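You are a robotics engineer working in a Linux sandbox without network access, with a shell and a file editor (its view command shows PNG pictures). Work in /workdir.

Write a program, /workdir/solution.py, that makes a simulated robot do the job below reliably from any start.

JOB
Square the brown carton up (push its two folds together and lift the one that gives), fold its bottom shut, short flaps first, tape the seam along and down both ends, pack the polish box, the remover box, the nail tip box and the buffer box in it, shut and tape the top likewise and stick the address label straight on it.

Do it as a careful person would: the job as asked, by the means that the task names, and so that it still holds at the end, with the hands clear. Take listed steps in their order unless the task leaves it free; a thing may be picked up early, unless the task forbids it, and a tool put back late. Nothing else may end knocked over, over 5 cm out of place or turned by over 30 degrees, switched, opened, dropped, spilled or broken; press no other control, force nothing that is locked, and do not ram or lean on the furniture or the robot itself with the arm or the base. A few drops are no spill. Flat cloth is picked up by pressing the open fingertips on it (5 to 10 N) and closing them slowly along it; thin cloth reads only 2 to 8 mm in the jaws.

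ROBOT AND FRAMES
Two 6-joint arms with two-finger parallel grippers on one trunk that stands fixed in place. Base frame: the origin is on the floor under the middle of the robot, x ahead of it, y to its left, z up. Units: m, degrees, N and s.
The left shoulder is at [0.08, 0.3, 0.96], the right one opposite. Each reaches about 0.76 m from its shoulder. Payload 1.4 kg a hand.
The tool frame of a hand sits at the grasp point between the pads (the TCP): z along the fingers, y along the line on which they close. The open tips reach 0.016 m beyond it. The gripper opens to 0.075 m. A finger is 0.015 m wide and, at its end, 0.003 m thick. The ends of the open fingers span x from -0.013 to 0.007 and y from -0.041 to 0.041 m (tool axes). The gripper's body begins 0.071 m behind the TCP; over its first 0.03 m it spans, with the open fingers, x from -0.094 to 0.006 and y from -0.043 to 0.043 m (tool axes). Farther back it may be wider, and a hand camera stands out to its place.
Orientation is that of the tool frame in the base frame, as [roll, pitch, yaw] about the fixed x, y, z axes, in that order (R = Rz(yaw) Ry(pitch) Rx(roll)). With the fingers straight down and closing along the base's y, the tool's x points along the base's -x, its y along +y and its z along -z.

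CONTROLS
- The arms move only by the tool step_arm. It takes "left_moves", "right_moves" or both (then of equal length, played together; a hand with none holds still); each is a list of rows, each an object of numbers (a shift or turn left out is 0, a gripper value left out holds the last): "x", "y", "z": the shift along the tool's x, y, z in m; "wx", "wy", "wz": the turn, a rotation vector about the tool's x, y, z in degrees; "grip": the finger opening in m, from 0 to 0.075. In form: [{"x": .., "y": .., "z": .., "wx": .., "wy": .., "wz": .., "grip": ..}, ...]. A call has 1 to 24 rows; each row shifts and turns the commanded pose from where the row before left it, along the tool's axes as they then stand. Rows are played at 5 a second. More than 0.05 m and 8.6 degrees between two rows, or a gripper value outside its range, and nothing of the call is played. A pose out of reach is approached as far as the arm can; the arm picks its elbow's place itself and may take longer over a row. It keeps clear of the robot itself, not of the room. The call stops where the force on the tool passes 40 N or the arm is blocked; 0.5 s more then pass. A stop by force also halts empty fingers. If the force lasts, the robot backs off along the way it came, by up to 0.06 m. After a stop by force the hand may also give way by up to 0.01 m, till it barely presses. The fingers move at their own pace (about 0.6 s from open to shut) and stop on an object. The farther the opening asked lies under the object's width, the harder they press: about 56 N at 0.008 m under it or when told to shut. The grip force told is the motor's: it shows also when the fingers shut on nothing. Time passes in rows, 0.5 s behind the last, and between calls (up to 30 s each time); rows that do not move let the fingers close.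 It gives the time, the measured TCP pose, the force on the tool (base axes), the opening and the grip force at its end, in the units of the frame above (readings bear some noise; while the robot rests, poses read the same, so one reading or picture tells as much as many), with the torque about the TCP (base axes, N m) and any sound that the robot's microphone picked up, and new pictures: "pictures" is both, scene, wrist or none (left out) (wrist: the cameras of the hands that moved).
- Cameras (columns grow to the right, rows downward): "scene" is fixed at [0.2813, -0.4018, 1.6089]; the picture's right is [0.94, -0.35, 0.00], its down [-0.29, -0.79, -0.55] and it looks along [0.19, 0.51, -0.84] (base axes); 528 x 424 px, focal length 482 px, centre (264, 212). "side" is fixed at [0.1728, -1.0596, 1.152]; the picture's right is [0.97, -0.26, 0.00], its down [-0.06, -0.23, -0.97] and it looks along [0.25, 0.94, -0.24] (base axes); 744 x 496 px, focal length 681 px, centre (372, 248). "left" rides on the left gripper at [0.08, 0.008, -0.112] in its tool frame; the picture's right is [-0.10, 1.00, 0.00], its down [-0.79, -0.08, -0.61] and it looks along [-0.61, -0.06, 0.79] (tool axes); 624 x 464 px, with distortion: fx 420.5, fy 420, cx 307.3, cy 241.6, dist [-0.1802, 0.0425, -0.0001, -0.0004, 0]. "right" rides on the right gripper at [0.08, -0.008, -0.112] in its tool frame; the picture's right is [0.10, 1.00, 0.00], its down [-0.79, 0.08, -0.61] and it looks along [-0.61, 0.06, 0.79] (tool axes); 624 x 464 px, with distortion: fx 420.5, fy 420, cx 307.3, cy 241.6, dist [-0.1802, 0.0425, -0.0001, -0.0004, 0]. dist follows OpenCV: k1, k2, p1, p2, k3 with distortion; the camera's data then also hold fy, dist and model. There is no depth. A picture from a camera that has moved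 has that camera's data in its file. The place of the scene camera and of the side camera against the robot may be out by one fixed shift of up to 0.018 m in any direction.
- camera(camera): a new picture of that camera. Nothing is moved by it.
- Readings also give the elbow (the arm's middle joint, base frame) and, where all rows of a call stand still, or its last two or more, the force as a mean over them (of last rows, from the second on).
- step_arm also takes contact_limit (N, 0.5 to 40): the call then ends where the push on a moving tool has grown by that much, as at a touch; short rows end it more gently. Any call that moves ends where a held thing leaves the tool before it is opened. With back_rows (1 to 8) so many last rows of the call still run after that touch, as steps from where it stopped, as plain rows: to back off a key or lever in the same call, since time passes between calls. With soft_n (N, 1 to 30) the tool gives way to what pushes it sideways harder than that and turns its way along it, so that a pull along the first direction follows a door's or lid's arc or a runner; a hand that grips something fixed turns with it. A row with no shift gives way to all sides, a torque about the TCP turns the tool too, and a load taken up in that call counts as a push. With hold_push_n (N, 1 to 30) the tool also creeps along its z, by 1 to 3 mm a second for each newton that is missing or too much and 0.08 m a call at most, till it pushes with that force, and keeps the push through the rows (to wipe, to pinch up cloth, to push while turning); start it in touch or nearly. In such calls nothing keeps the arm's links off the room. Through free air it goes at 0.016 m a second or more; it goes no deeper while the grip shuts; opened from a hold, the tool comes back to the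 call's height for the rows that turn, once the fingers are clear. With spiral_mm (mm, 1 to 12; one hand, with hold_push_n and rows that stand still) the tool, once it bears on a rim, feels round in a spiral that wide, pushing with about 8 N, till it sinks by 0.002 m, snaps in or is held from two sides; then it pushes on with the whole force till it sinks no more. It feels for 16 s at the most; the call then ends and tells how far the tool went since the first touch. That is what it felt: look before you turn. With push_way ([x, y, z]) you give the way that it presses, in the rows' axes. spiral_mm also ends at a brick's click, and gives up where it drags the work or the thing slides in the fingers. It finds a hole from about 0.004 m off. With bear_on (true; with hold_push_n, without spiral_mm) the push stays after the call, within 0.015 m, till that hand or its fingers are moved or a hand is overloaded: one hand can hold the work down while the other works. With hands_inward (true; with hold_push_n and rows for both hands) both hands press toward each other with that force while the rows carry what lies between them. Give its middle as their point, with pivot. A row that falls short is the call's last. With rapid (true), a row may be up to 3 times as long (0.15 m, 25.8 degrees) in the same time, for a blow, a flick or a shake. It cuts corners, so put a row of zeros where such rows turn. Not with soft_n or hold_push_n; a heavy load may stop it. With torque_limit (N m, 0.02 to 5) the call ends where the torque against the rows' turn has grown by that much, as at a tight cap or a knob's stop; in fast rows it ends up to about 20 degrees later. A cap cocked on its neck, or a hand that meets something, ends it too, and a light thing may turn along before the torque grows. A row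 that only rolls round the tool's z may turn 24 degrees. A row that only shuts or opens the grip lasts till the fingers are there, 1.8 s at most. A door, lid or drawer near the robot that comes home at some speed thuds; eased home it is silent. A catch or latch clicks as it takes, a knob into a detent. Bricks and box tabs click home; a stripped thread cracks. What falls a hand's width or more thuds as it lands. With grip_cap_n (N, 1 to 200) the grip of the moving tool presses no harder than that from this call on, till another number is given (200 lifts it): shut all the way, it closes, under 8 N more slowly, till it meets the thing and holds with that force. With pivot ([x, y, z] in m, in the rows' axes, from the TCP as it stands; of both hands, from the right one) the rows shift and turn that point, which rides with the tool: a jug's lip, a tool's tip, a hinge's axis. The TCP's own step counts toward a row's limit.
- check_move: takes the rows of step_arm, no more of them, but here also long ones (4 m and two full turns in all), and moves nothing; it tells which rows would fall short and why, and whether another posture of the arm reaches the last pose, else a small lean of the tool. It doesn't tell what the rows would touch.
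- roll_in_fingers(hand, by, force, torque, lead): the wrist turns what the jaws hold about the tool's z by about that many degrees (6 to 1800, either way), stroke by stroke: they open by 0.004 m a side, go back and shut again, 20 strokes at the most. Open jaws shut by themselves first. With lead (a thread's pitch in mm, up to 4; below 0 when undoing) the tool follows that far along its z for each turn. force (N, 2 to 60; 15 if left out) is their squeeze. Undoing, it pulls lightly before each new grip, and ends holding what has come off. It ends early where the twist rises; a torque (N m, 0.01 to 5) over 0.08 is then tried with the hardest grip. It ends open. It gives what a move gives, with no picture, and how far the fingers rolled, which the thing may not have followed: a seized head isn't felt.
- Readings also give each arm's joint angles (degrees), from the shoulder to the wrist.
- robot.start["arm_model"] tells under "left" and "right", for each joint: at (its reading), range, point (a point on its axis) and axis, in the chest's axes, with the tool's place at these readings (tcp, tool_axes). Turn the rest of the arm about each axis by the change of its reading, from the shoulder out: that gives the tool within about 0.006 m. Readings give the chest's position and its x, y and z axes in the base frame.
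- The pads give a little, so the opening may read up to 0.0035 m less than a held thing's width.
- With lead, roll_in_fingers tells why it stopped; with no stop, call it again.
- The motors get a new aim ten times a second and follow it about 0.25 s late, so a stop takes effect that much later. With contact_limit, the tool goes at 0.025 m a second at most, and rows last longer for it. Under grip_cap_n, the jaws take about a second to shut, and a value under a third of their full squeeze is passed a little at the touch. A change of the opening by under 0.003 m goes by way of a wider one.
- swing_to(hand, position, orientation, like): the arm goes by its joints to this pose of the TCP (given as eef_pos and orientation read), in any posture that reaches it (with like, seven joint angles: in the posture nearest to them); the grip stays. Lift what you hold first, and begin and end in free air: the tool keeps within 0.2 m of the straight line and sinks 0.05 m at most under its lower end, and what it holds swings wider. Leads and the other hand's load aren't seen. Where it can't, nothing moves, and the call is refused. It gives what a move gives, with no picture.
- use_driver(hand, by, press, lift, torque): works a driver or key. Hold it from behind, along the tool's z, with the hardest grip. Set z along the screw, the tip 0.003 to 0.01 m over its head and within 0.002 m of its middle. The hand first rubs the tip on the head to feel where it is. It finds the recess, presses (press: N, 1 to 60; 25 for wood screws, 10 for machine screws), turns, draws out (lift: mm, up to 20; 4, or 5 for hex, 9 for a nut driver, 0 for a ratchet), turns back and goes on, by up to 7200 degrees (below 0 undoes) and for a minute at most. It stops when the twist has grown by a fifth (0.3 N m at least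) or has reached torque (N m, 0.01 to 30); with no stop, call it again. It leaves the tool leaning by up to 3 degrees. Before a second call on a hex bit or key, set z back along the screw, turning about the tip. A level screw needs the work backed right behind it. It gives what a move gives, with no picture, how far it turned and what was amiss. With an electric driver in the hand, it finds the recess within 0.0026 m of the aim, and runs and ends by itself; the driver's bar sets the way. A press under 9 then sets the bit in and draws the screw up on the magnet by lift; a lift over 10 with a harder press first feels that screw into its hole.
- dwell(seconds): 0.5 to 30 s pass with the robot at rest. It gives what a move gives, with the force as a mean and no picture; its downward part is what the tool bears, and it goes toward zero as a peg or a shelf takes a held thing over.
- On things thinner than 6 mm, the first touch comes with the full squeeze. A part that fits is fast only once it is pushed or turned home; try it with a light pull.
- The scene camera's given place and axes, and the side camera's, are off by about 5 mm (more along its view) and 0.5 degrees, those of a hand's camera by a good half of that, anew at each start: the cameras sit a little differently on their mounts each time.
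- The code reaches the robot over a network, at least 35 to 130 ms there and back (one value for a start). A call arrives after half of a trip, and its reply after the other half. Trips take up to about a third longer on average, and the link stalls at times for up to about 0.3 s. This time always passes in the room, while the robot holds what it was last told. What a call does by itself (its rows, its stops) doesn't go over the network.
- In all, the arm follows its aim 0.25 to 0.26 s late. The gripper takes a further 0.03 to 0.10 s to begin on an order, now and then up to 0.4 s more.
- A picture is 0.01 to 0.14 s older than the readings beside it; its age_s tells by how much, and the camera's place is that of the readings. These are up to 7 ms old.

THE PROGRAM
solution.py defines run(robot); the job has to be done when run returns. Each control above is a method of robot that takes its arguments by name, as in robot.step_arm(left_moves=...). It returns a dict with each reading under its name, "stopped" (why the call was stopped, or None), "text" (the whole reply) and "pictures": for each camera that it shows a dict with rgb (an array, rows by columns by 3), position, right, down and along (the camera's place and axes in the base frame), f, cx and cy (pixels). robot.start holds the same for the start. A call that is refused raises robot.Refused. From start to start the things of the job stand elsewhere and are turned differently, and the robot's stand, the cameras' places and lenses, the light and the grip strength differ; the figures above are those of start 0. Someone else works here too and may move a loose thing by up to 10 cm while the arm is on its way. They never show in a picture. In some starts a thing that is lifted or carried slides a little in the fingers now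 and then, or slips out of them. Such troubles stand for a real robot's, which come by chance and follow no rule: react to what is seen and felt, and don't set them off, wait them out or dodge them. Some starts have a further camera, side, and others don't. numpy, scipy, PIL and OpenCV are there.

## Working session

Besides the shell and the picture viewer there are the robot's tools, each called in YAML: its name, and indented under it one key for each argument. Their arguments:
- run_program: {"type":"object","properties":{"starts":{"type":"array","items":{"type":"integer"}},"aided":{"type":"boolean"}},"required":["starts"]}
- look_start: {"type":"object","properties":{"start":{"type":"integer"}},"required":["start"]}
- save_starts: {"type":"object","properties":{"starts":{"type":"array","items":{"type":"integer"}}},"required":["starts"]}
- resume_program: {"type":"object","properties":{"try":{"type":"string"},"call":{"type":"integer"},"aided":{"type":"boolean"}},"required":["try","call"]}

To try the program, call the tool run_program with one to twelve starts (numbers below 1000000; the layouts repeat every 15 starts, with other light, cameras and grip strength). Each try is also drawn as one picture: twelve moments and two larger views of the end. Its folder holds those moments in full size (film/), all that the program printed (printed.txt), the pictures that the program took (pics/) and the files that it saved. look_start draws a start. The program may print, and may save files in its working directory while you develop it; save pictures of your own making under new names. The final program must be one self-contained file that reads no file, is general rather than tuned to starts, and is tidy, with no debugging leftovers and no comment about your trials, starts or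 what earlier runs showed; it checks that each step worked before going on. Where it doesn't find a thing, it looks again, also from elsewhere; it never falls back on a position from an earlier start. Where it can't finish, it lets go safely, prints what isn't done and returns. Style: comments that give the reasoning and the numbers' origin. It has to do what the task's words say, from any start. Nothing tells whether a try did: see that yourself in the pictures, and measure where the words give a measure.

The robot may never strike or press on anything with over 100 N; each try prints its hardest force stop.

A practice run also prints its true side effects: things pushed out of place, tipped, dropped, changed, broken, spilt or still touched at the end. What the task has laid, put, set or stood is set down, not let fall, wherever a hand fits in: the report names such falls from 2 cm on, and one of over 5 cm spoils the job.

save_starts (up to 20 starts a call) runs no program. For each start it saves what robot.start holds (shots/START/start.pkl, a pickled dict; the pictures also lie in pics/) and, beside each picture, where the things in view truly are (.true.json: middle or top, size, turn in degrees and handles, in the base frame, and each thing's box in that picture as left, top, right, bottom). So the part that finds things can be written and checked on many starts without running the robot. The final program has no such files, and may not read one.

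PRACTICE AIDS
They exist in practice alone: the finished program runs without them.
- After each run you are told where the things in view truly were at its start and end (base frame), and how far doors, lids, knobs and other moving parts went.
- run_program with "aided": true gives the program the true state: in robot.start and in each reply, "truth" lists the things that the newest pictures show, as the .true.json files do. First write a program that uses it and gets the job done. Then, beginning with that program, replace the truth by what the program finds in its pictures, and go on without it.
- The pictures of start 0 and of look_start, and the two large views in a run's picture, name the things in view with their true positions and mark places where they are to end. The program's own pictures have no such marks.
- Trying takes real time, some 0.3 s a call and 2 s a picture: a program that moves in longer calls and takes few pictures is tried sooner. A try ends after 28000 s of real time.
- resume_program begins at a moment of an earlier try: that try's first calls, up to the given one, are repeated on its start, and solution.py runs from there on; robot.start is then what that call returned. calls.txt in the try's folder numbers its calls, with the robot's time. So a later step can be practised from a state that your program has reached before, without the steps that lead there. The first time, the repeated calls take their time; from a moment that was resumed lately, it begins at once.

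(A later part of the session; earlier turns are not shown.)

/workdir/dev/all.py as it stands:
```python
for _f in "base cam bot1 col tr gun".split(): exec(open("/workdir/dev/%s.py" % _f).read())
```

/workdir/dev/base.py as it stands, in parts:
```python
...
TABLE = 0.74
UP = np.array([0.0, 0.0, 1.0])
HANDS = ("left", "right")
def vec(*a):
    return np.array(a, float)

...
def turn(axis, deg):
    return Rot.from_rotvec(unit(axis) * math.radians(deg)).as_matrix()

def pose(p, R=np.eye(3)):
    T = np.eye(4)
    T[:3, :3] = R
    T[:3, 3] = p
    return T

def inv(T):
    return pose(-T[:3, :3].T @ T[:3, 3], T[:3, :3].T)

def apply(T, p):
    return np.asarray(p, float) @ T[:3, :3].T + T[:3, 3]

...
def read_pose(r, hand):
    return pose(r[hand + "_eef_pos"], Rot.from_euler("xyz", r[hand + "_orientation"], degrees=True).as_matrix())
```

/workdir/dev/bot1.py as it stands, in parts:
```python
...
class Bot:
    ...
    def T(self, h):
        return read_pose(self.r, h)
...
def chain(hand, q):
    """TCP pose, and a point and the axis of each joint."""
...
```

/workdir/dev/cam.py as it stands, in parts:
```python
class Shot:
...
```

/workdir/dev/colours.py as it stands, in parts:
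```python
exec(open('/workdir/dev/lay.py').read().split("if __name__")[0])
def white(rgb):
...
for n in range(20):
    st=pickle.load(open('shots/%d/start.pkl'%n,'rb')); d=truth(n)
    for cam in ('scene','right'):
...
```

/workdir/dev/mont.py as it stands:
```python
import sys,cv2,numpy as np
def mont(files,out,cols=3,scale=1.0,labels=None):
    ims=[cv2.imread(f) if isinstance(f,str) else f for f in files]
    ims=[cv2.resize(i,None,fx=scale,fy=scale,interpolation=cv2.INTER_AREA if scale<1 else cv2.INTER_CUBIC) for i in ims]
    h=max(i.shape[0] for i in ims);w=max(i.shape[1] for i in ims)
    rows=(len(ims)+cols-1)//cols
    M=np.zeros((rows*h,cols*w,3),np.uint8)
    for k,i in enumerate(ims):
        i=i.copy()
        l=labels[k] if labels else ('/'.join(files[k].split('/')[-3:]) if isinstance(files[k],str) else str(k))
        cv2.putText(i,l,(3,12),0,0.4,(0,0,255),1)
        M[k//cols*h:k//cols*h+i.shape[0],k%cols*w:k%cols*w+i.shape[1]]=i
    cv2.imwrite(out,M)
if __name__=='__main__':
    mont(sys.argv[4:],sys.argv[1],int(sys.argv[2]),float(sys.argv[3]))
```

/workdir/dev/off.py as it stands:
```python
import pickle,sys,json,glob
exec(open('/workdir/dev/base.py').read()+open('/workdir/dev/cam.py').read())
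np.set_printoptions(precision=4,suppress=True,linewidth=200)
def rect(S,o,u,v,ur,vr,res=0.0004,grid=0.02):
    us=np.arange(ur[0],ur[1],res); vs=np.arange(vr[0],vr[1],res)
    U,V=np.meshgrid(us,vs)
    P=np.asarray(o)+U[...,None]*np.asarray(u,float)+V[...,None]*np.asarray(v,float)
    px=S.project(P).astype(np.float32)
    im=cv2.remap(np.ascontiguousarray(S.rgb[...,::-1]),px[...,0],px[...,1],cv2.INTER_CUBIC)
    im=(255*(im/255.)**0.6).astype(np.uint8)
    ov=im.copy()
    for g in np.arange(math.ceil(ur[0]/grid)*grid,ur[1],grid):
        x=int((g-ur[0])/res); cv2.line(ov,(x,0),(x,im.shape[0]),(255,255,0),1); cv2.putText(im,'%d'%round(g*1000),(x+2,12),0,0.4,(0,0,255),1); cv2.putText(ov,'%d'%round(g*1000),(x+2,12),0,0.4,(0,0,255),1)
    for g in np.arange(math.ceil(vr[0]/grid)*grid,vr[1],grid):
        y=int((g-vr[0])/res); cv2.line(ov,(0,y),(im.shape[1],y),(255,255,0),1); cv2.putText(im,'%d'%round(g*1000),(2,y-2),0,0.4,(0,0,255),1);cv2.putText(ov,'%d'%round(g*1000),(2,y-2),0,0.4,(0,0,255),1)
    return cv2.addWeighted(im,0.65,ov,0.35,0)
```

```bash
cd /workdir; cat > dev/fit0.py <<'E'
exec(open('/workdir/dev/all.py').read())
import glob,time
def ramp(v,a,b): return np.clip((v-a)/(b-a),0,1)
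def white(rgb):
    p=cv2.blur(rgb,(5,5)).reshape(-1,3).astype(float)[::5]
    p=p[(p.min(1)>70)&(p.max(1)<250)&(p.min(1)>0.6*p.max(1))]
    p=p[p.sum(1)>np.median(p.sum(1))]
    return np.median(p,0)
class View:
    def __init__(s,pic):
        S=Shot(pic); s.T=S.T; s.f=S.f; s.c=S.c
        K=np.array([[S.f[0],0,S.c[0]],[0,S.f[1],S.c[1]],[0,0,1]])
        s.rgb=cv2.undistort(S.rgb,K,S.dist)
        im=cv2.GaussianBlur((s.rgb/white(s.rgb)).astype(np.float32),(0,0),0.8)
        s.H,s.S,s.V=cv2.split(cv2.cvtColor(im,cv2.COLOR_RGB2HSV))
        s.L=(ramp(s.H,27,30)*ramp(s.H,48,43)*ramp(s.S,0.12,0.32)*ramp(s.S,0.8,0.74)).astype(np.float32)
        s.W=cv2.erode(((s.V>0.3)|((s.L>0.5)&(s.V>0.12))).astype(np.float32),np.ones((3,3)))
    def draw(s,parts,T):
        m=np.zeros(s.L.shape,np.uint8); B=inv(T)
        for P in parts:
            q=apply(B,P); px=q[:,:2]/np.maximum(q[:,2:],0.02)*s.f+s.c
            cv2.fillConvexPoly(m,cv2.convexHull(np.int32(np.round(px*16))),255,cv2.LINE_8,4)
        return m.astype(np.float32)/255
def cuboid(x0,x1,y0,y1,z0,z1): return np.array([(x,y,z) for x in(x0,x1) for y in(y0,y1) for z in(z0,z1)])
FLAT=[cuboid(-.123,.123,-.103,.103,0,.0035),cuboid(-.048,.048,-.255,.105,0,.009),cuboid(-.1195,.1195,-.252,-.108,0.002,.006),cuboid(-.1195,.1195,-.042,.102,0.006,.010),cuboid(-.123,.123,-.253,-.047,0.009,.0125)]
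def solve(views,render,sig,steps):
    x=np.zeros(len(sig))
    for blur,its in ((24,4),(12,3),(6,3),(3,3),(2,3)):
        k=max(1,blur//2)
        def res(x): return np.concatenate([cv2.GaussianBlur(cv2.resize(v.W*(m-v.L),None,fx=1/k,fy=1/k,interpolation=cv2.INTER_AREA),(0,0),blur/k).ravel() for v,m in zip(views,render(x*sig))])*k/math.sqrt(blur)
        for _ in range(its):
            r=res(x); h=steps*blur/sig
            J=np.array([(res(x+e*h)-res(x-e*h))/(2*(e@h)) for e in np.eye(len(x))])
            x=x-np.linalg.solve(J@J.T+np.eye(len(x)),J@r+x)
    return x*sig
def fix(T,P,x): return pose(P+x[:3],Rot.from_rotvec(x[3:6],degrees=True).as_matrix())@pose(-P)@T
if __name__=='__main__':
    out=[]
    for d in sorted(glob.glob('runs/043_*')):
        t=[t for t in pickle.load(open(d+'/s_s0_scene.pkl','rb'))['truth'] if t['name']=='brown carton'][0]
        F=pose(t['centre'][:2]+[TABLE],turn(UP,t['yaw']+90)); parts=[apply(F,P) for P in FLAT]; ims=[]
        for h in HANDS:
            for f in sorted(glob.glob(d+'/s_c*_%s.pkl'%h)):
                D=pickle.load(open(f,'rb')); v=View(D['pic']); T=read_pose(D['read'],h); t0=time.time()
                x=solve([v],lambda x:[v.draw(parts,fix(v.T,T[:3,3],x))],vec(.015,.015,.015,4,4,4),vec(.0004,.0004,.001,.08,.08,.15))
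                q=np.delete(D['read'][h+'_joint angles'],2)
                print(d[-2:],h[0],q.round(0),(x[:3]*1000).round(0),x[3:].round(1),'tool',(T[:3,:3].T@x[3:]).round(1))
                out.append((d,h,q,T,x))
                im=v.rgb[...,::-1].copy(); m=v.draw(parts,fix(v.T,T[:3,3],x))
                cv2.drawContours(im,cv2.findContours(np.uint8(m),0,1)[0],-1,(0,0,255),1); ims.append(cv2.resize(im,None,fx=.4,fy=.4,interpolation=cv2.INTER_AREA))
    print(time.time()-t0)
    pickle.dump(out,open('v/cal.pkl','wb'))
    cv2.imwrite('v/a.png',np.vstack([np.hstack(ims[i:i+7]) for i in range(0,28,7)]))
E
python3 dev/fit0.py | awk 'NR%2==1'
```

```text
t0 l [ 30.  50.  49.  77.  86. -60.] [-1. -8. -2.] [-2.  -0.7 -2.5] tool [-0.4 -2.1  2.5]
t0 l [ 29.  22. 104.  40.  79. -34.] [ 7. -9. 12.] [-0.4  1.2 -1.1] tool [1.5 0.2 0.7]
t0 l [42. 32. 80. 61. 92. -3.] [ 4. -6.  3.] [-1.1 -0.3 -1.5] tool [ 0.8 -1.   1.4]
t0 l [42. 46. 63. 70. 91. 12.] [ 4. -5.  1.] [-1.4 -0.2 -1.6] tool [ 1.2 -0.8  1.6]
t0 l [48. 33. 83. 57. 91. 26.] [ 3. -3.  2.] [-1.1 -0.2 -1.6] tool [ 1.2 -0.6  1.5]
t0 l [57. 37. 70. 68. 98. 52.] [5. 9. 3.] [-2.8  1.  -2.1] tool [3.2 0.8 1.6]
t0 l [53. 50. 50. 80. 93. 73.] [5. 3. 2.] [-1.3  0.5 -1.6] tool [1.1 0.9 1.5]
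t0 r [ 20.  30.  78.  69.  87. -65.] [ 3. 30.  4.] [-3.5 -1.3  1. ] tool [ 1.5  3.3 -1.2]
t0 r [ 11.  19.  94.  64.  84. -53.] [ 3. -1.  2.] [-0.6 -1.5  0.9] tool [ 1.5 -0.1 -1.1]
t0 r [ 28.  10. 114.  45.  84. -12.] [ 5. -7. -1.] [ 0.2 -2.7  1.9] tool [ 1.1 -2.1 -2.2]
t0 r [ 35.  10. 114.  47.  91.  27.] [ 4. -8.  3.] [ 0.6 -2.1  1.6] tool [-0.5 -2.1 -1.7]
t0 r [37. 30. 71. 81. 82. 60.] [5. 9. 2.] [-2.3 -2.   0.7] tool [ 1.4 -2.8 -0.6]
t0 r [ 53.  30.  86.  63. 104.  67.] [2. 6. 0.] [-1.3 -2.6  0.9] tool [ 0.5 -2.9 -0.7]
t0 r [33. 29. 74. 74. 76. 89.] [ -7.   5. -10.] [-2.2 -5.2  0.1] tool [-2.9 -4.7 -1. ]
11 l [ 44.  48.  58.  63.  77. -64.] [ 45.  -6. -24.] [ 0.4 14.6 -1.2] tool [13.6 -4.4 -3.1]
11 l [ 46.  26.  98.  39.  83. -18.] [-14. -29. -53.] [  3.2 -13.3   4.4] tool [-14.1  -2.9   0.1]
11 l [ 52.  30.  78.  67.  91. -16.] [-13. -28. -25.] [ 5.1 -5.   0.3] tool [-6.5  2.9  0.4]
11 l [55. 43. 62. 68. 94. 10.] [ -6.  -6. -62.] [  0.1 -11.2   0.1] tool [-7.9 -7.9  0.6]
11 l [54. 26. 93. 46. 90. 17.] [  6. -14. -60.] [ 0.8 -9.9  0.6] tool [-6.6 -7.3  1.7]
11 l [60. 47. 60. 67. 93. 39.] [ 29.  29. -90.] [ -3.9 -11.6  -2.6] tool [ -0.2 -12.1   3.1]
11 l [ 68.  50.  57.  65. 105.  58.] [ 27.  37. -55.] [-2.6 -5.6 -2.9] tool [ 2.5 -6.   2.2]
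11 r [ 12.  21.  96.  64.  92. -85.] [ 59.  -5. -24.] [-2.4 17.1  1.7] tool [-17.2   0.3  -2.2]
11 r [ 12.   5. 106.  71.  93. -45.] [-26. -10. -78.] [  0.6 -14.8  -0. ] tool [12.1 -8.5  0.8]
11 r [ -3.   0. 120.  52.  80. -34.] [ 2. -4. -0.] [-2.2  1.8  1.2] tool [ 0.7  2.8 -1.2]
11 r [  9.  -8. 114.  72.  88. -16.] [1. 1. 8.] [-4.1  1.1  0.9] tool [ 3.2  2.7 -1. ]
11 r [ 21.  11. 115.  57.  90.   8.] [ 4. -3.  3.] [-3.   0.6  1.5] tool [ 2.8  1.3 -1.4]
11 r [ 32. -18. 142.  41.  96.  36.] [ 4. -2.  2.] [-3.7  0.2  1.1] tool [ 3.3  0.  -2. ]
11 r [ 37.  -1. 130.  40. 103.  39.] [5. 7. 1.] [-5.   0.2  0.3] tool [ 4.7 -0.2 -1.7]
t4 l [ 38.  58.  41.  72.  76. -70.] [-6. 13. -1.] [2.1 1.4 6. ] tool [ 0.3  1.9 -6.2]
t4 l [ 38.  31.  90.  43.  81. -25.] [-4. 14. -1.] [0.7 2.5 5.4] tool [ 0.2  1.6 -5.7]
t4 l [ 44.  34.  71.  69.  90. -24.] [-5. 12. -1.] [1.  1.1 6. ] tool [ 0.1  1.5 -6. ]
t4 l [48. 48. 54. 71. 93.  4.] [0. 9. 3.] [1.1 2.1 6.4] tool [-0.1  2.6 -6.4]
t4 l [46. 30. 87. 49. 88.  9.] [-4. 12. -1.] [0.4 2.3 5.8] tool [-0.4  1.6 -6. ]
t4 l [56. 34. 81. 52. 95. 41.] [ -1.  13. -14.] [-0.9  0.4  6. ] tool [-0.4 -0.4 -6. ]
t4 l [ 62.  50.  57.  63. 104.  52.] [-4. 10. -6.] [-0.3  0.4  5.7] tool [-1.3  0.5 -5.5]
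t4 r [ 14.  33.  78.  69.  92. -84.] [-36.  58. -12.] [-5.3 -8.9 -6.5] tool [8.  6.3 6.8]
t4 r [ 14.  18.  91.  74.  92. -43.] [1. 1. 1.] [-0.7 -2.4 -2.3] tool [ 2.3 -0.7  2.5]
t4 r [  1.  11. 109.  52.  81. -30.] [ 2. -1.  2.] [-0.6 -1.2 -2.3] tool [ 1.5 -0.8  2. ]
t4 r [ 21.  16. 110.  48.  89. -10.] [-4. 13.  1.] [-2.3 -3.  -4. ] tool [ 3.9 -1.4  3.6]
t4 r [ 25.  12. 116.  44.  95.  18.] [2. 1. 2.] [-0.5 -2.  -2.4] tool [ 1.1 -1.8  2.3]
t4 r [ 34.  10. 119.  39. 102.  36.] [1. 3. 1.] [ 0.1 -2.7 -2.9] tool [ 0.6 -2.6  3. ]
t4 r [36. 20. 98. 60. 94. 55.] [ 2.  4. -2.] [-0.7 -2.6 -2.8] tool [-0.  -2.7  2.8]
0.1660463809967041
```

View /workdir/v/a.png

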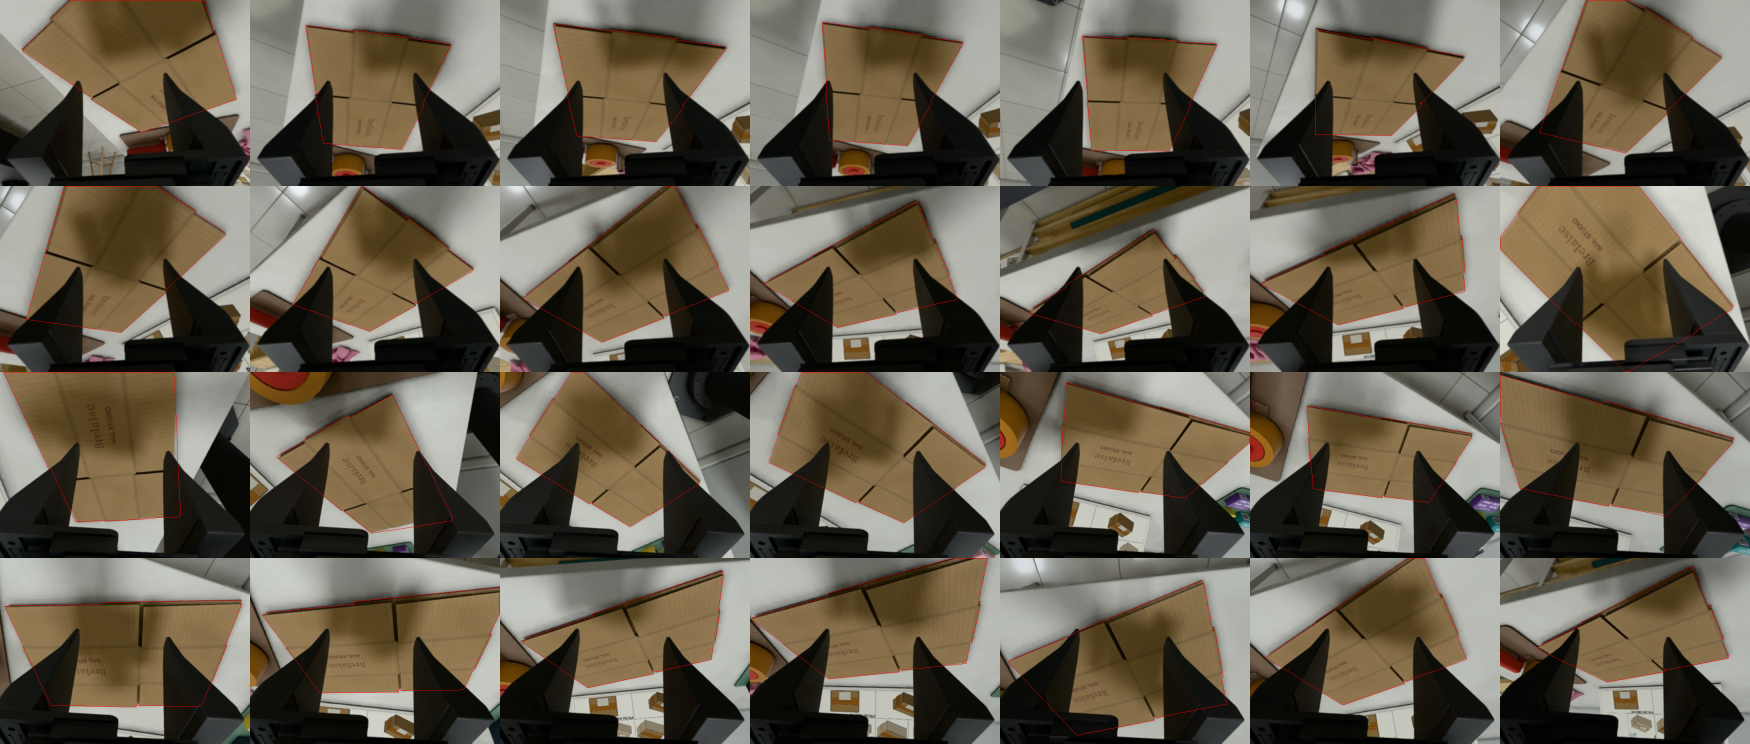

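```bash
cd /workdir; cat > /tmp/t.py <<'E'
__name__='x'
exec(open('/workdir/dev/fit0.py').read())
ims=[]
for f in ['runs/043_start11/s_c02_left.pkl','runs/043_start11/s_c08_left.pkl','runs/043_start11/s_c02_right.pkl','runs/043_start4/s_c00_right.pkl']:
    v=View(pickle.load(open(f,'rb'))['pic'])
    ims.append(np.vstack([v.rgb[...,::-1],np.uint8(np.dstack([1-v.W,v.L,v.L])*255)]))
cv2.imwrite('v/a.png',cv2.resize(np.hstack(ims),None,fx=.6,fy=.6,interpolation=cv2.INTER_AREA))
E
python3 /tmp/t.py
```

```text
(no output)
```

View /workdir/v/a.png

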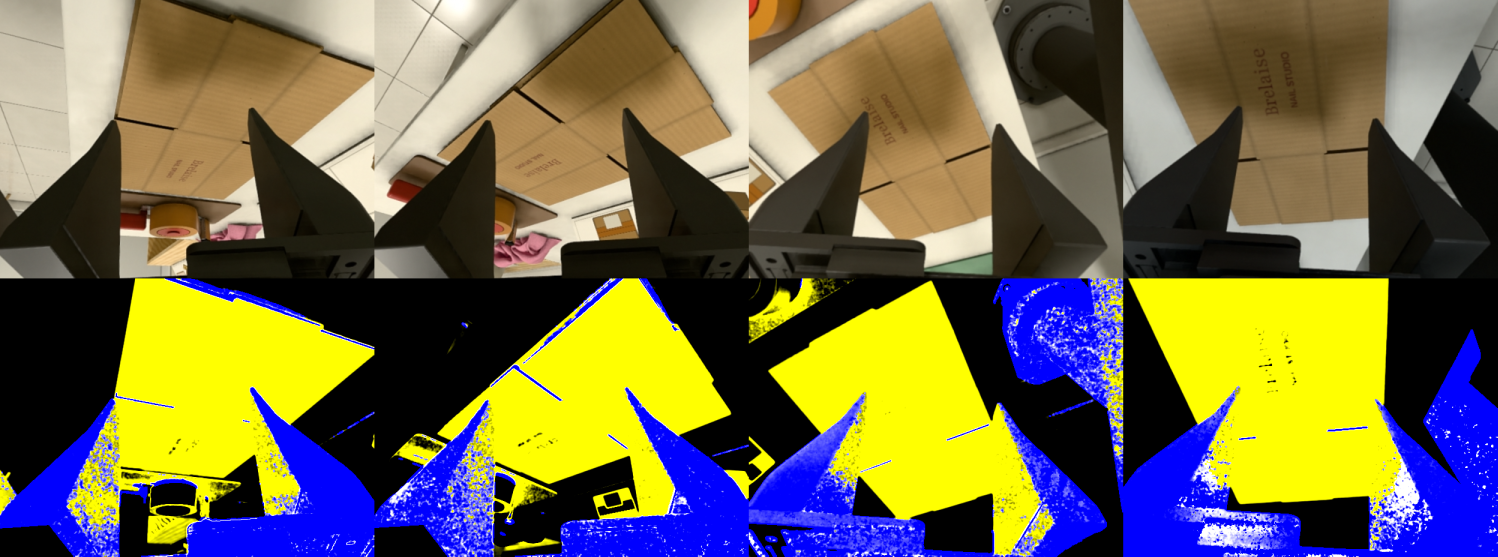

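```bash
cd /workdir; cat > /tmp/t.py <<'E'
__name__='x'
exec(open('/workdir/dev/fit0.py').read())
exec(open('/workdir/dev/off.py').read())
D=pickle.load(open('runs/043_start11/s_c02_right.pkl','rb'))
S=Shot(D['pic']); T=read_pose(D['read'],'right'); S.T=inv(T)@S.T; print(S.T)
a=rect(S,(0.007,0,0),(0,1,0),(0,0,1),(-.11,.11),(-.11,.03),res=0.00028,grid=0.01)
st=pickle.load(open('shots/0/start.pkl','rb'))
b=cv2.resize(cv2.imread('runs/043_start11/pics/000_scene.png')[0:170,180:500],None,fx=a.shape[1]/320,fy=a.shape[1]/320,interpolation=cv2.INTER_CUBIC)
b=(255*(b/255.)**0.5).astype(np.uint8)
cv2.imwrite('v/a.png',np.vstack([a,b]))
E
python3 /tmp/t.py; python3 dev/mont.py v/b.png 2 1 $(ls runs/036_start0/pics/*side.png | tail -2) $(ls runs/030_start0/pics/*side.png | tail -2)
```

```text
[[ 0.097  -0.7875 -0.6086  0.0801]
 [ 0.9953  0.0767  0.0593 -0.0075]
 [-0.     -0.6115  0.7913 -0.1115]
 [ 0.      0.      0.      1.    ]]
```

View /workdir/v/a.png

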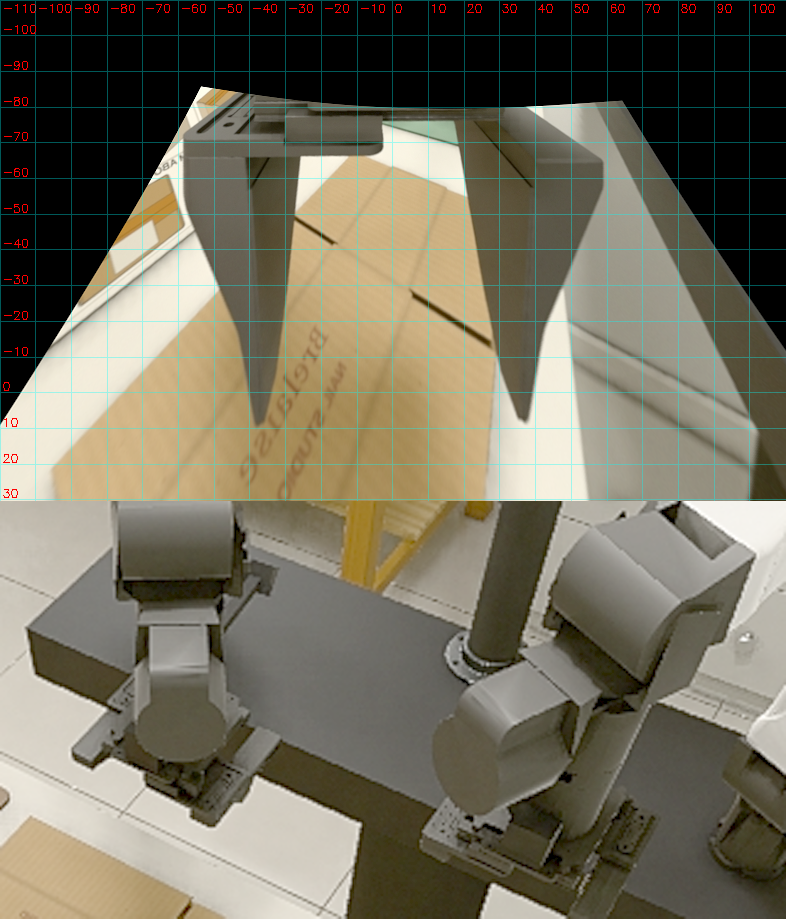

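View /workdir/v/b.png

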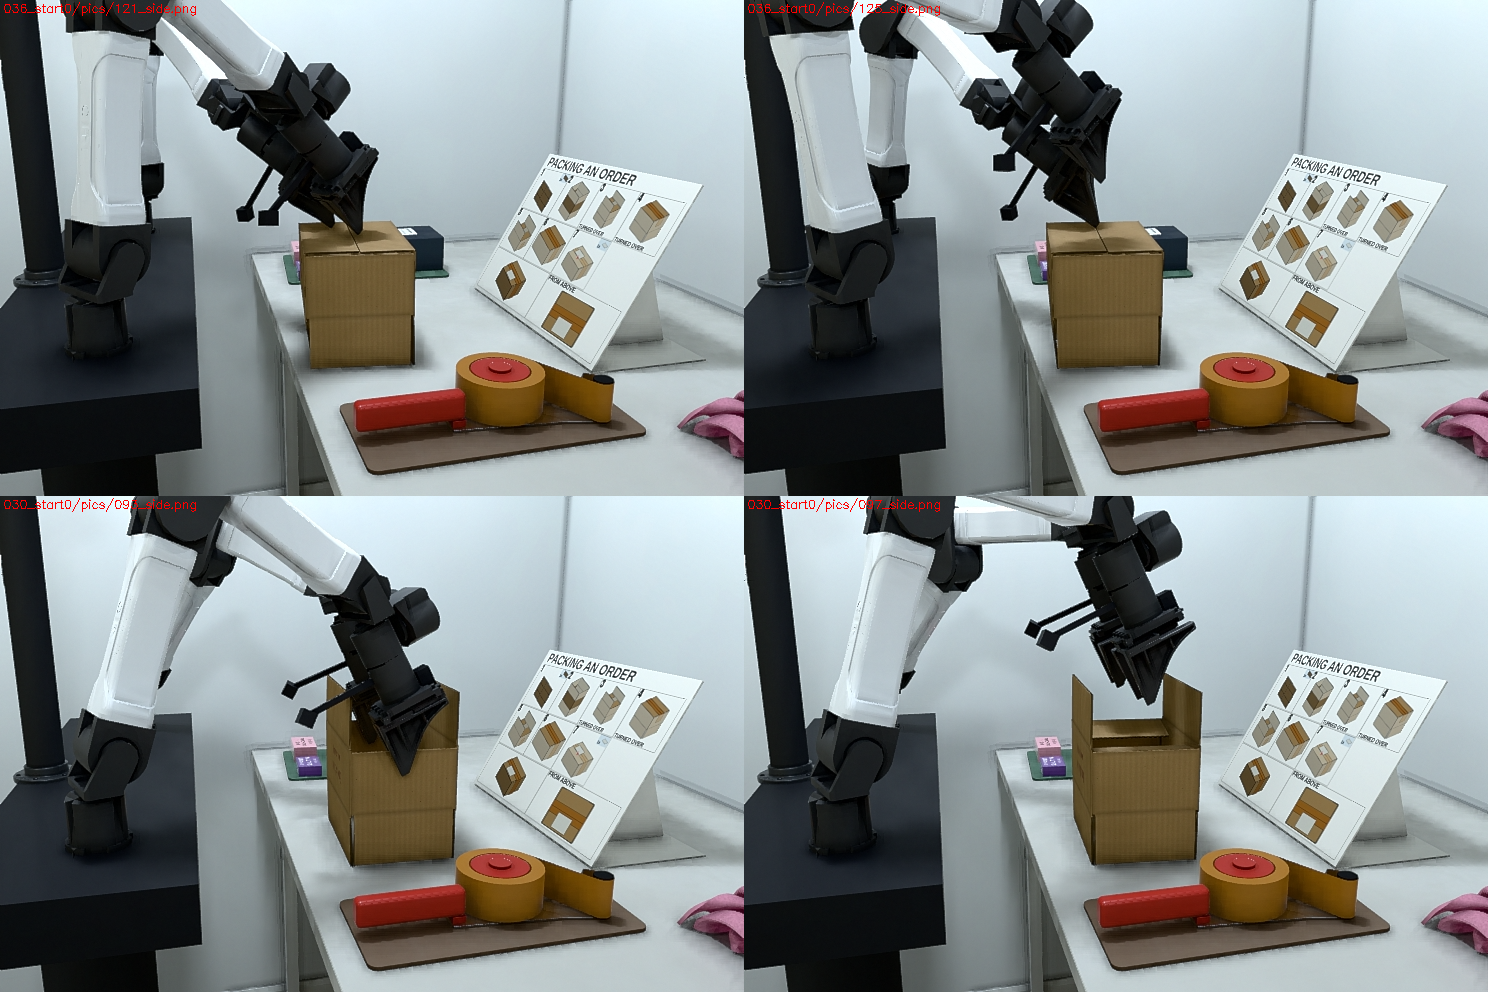

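```bash
cd /workdir
cat > /tmp/t.py <<'E'
__name__='x'
exec(open('/workdir/dev/fit0.py').read())
def fingers(w):
    o=[]
    for s in(1,-1):
        o.append(np.array([(x,s*(w/2+y),z) for x,y,z in((.007,0,.016),(-.008,0,.016),(.007,.003,.016),(.007,.023,-.05),(.007,.023,-.075),(.007,0,-.075),(-.094,0,-.065),(-.094,.01,-.065))]))
    return o+[cuboid(-.094,.008,-.05,.05,-.1,-.064)]
out=[]
for d in sorted(glob.glob('runs/043_*')):
    t=[t for t in pickle.load(open(d+'/s_s0_scene.pkl','rb'))['truth'] if t['name']=='brown carton'][0]
    F=pose(t['centre'][:2]+[TABLE],turn(UP,t['yaw']+90)); parts=[apply(F,P) for P in FLAT]
    for h in HANDS:
        A=[];B=[]
        for f in sorted(glob.glob(d+'/s_c*_%s.pkl'%h)):
            D=pickle.load(open(f,'rb')); v=View(D['pic']); T=read_pose(D['read'],h)
            v.L=np.float32(ramp(v.H-16*v.S,22.5,25)*ramp(v.H,48,43)*ramp(v.S,0.12,0.32)*ramp(v.S,0.8,0.74))
            v.W=(1-cv2.dilate(v.draw([apply(T,P) for P in fingers(.075)],v.T),np.ones((21,21))))*np.float32(v.V>0.1)
            x=solve([v],lambda x:[v.draw(parts,fix(v.T,T[:3,3],x))],vec(.015,.015,.015,4,4,4),vec(.0004,.0004,.001,.08,.08,.15))
            q=np.delete(D['read'][h+'_joint angles'],2); _,p,a=chain(h,q)
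            J=np.vstack([np.cross(a,T[:3,3]-p).T*math.pi/180*1000/3,a.T/0.6])
            J=np.hstack([J,np.vstack([np.eye(3)/3,np.zeros((3,3))])*2,np.vstack([T[:3,:3]/3,np.zeros((3,3))])])
            A.append(J);B.append(np.r_[x[:3]*1000/3,x[3:]/.6])
        A=np.array(A);B=np.array(B);w=np.ones(len(A))
        for i in range(10):
            M=(A*w[:,None,None]).reshape(-1,12);y=(B*w[:,None]).ravel()
            s=np.linalg.solve(M.T@M+np.eye(12)/6,M.T@y); r=B-A@s; w=1/np.sqrt(1+(r**2).sum(1)/6)
        k=vec(3,3,3,.6,.6,.6)
        print(d[-3:],h,'med',(np.median(B,0)*k).round(1),'mad',(np.median(abs(B-np.median(B,0)),0)*k).round(1),'\n   joints',s.round(1),'res',(np.median(abs(r),0)*k).round(1))
E
python3 /tmp/t.py; python3 dev/lay.py | cut -c1-150
```

```text
rt0 left med [ 3.6 -5.6  1.7 -1.  -0.1 -1.4] mad [0.9 2.2 1.1 0.4 0.2 0.2] 
   joints [-0.1  0.  -0.2 -0.7 -0.8 -1.5  0.1 -0.6  0.5 -1.  -1.1 -0.5] res [1.7 2.1 1.4 0.5 0.1 0.3]
rt0 right med [ 2.2  0.5  1.7 -0.6 -2.4  1. ] mad [2.7 4.1 2.5 0.3 0.8 0.2] 
   joints [ 0.9 -0.8  1.1 -1.7  1.6 -0.2 -0.3 -0.6  0.  -1.6 -0.1 -1.6] res [2.7 3.7 2.1 0.5 0.7 0.3]
t11 left med [-1.4 -3.4 -8.1 -1.  -0.8 -0.4] mad [1.6 1.5 2.5 0.5 0.9 0.2] 
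   joints [ 0.1 -0.9  2.  -2.3 -0.2 -0.3 -0.7 -0.  -2.1 -0.6 -0.   1.2] res [1.3 1.8 2.1 0.5 0.7 0.3]
t11 right med [ 2.2 -6.1 -1.5 -2.3 -0.5  1.6] mad [1.  3.7 2.2 1.  0.6 0.3] 
   joints [ 0.4  0.5 -0.2  0.1  2.  -1.5 -0.  -1.2  0.2 -0.2  0.1  0.1] res [1.5 3.3 2.3 0.8 0.3 0.3]
rt4 left med [-5.4 11.2 -1.9  0.7  1.   6.1] mad [1.9 2.5 2.6 0.9 0.8 0.2] 
   joints [-0.7 -0.2  1.3  0.3  0.6  5.3 -1.1  0.6  0.7  1.7  1.6 -1. ] res [3.  2.1 2.5 0.3 0.5 0.3]
rt4 right med [ 0.7  1.1  0.7 -0.3 -2.3 -2.5] mad [1.5 1.2 1.1 0.3 0.6 0.3] 
   joints [ 0.4 -0.4  0.7 -2.1  1.3  2.8 -2.1 -0.2  0.2 -0.  -1.3 -1.1] res [1.6 1.1 1.3 0.4 0.5 0.2]
0 ('brown car', [0.474, 0.01], -90.0)
1 ('brown car', [0.499, -0.104], -88.0)
2 ('brown car', [0.525, -0.09], -90.0)
3 ('brown car', [0.328, -0.053], -78.0)
4 ('brown car', [0.455, -0.071], -72.0)
5 ('brown car', [0.482, -0.076], -98.0)
6 ('brown car', [0.379, -0.102], -99.0)
7 ('brown car', [0.502, -0.121], -67.0)
8 ('brown car', [0.408, -0.027], -79.0)
9 ('brown car', [0.441, -0.099], -98.0)
10
11 ('brown car', [0.425, -0.09], -90.0)
12 ('brown car', [0.471, -0.102], -112.0)
13 ('brown car', [0.424, -0.13], -104.0)
14 ('brown car', [0.509, -0.017], -106.0)
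```

View /workdir/v/a.png

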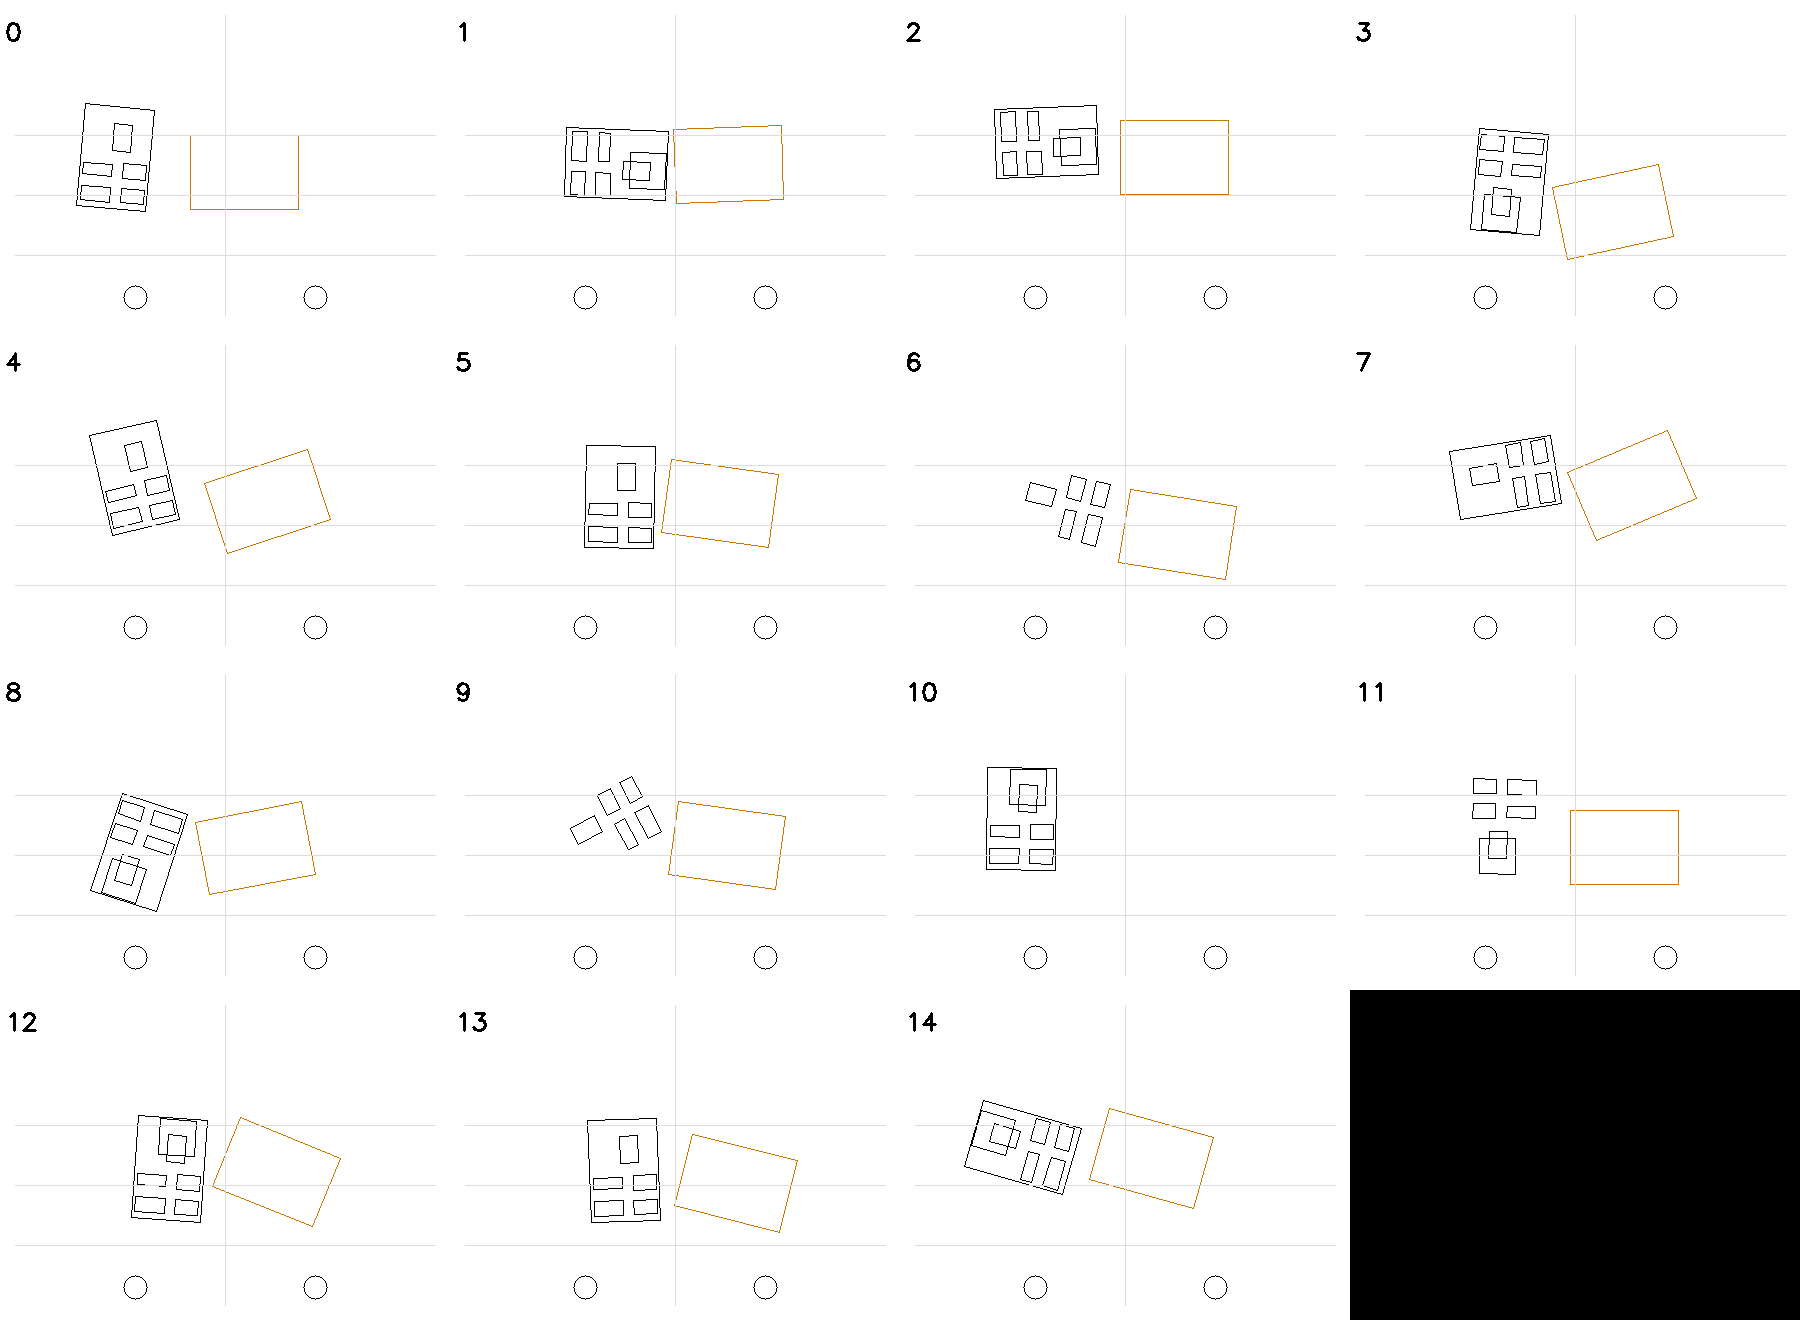

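```bash
cd /workdir
cat > /tmp/t.py <<'E'
exec(open('/workdir/dev/lay.py').read().split("if __name")[0])
ims=[]
for n in range(15):
    S=Shot(pickle.load(open('shots/%d/start.pkl'%n,'rb'))['pictures']['scene'])
    im=rect(S,(0,0,.746),(0,-1,0),(-1,0,0),(-.2,.62),(-.78,-.12),res=0.0022,grid=0.1)
    cv2.putText(im,str(n),(320,290),0,0.8,(0,0,255),2); ims.append(im)
cv2.imwrite('v/a.png',np.vstack([np.hstack(ims[i:i+5]) for i in range(0,15,5)]))
E
python3 /tmp/t.py; python3 - <<'E'
import pickle,glob
d={}
for f in glob.glob('/workdir/runs/043_start0/s_*.pkl'):
    for t in pickle.load(open(f,'rb'))['truth']: d[t['name']]=t
for k,t in d.items():
    if 'carton' not in k and 'box' not in k: t.pop('box',0); print(t)
E
```

```text
{'name': 'address label', 'centre': [0.59, 0.341, 0.821], 'size': [0.06, 0.09, 0.0], 'yaw': -95.0, 'tilt': 0, 'foot_top_z': [0.82, 0.822]}
{'name': 'red tape gun', 'centre': [0.484, -0.354, 0.775], 'size': [0.307, 0.125, 0.058], 'yaw': 0.0, 'tilt': 0, 'foot_top_z': [0.746, 0.804], 'handles': [[0.39, -0.372, 0.775]]}
{'name': 'brown work board', 'centre': [0.5, -0.36, 0.743], 'size': [0.16, 0.34, 0.006], 'yaw': -90.0, 'tilt': 0, 'foot_top_z': [0.74, 0.746]}
{'name': 'green work board', 'centre': [0.524, 0.366, 0.743], 'size': [0.23, 0.34, 0.006], 'yaw': -95.0, 'tilt': 0, 'foot_top_z': [0.74, 0.746]}
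{'name': 'label feeder', 'centre': [0.628, 0.338, 0.783], 'size': [0.12, 0.118, 0.075], 'yaw': -95.0, 'tilt': 0, 'foot_top_z': [0.746, 0.821]}
```

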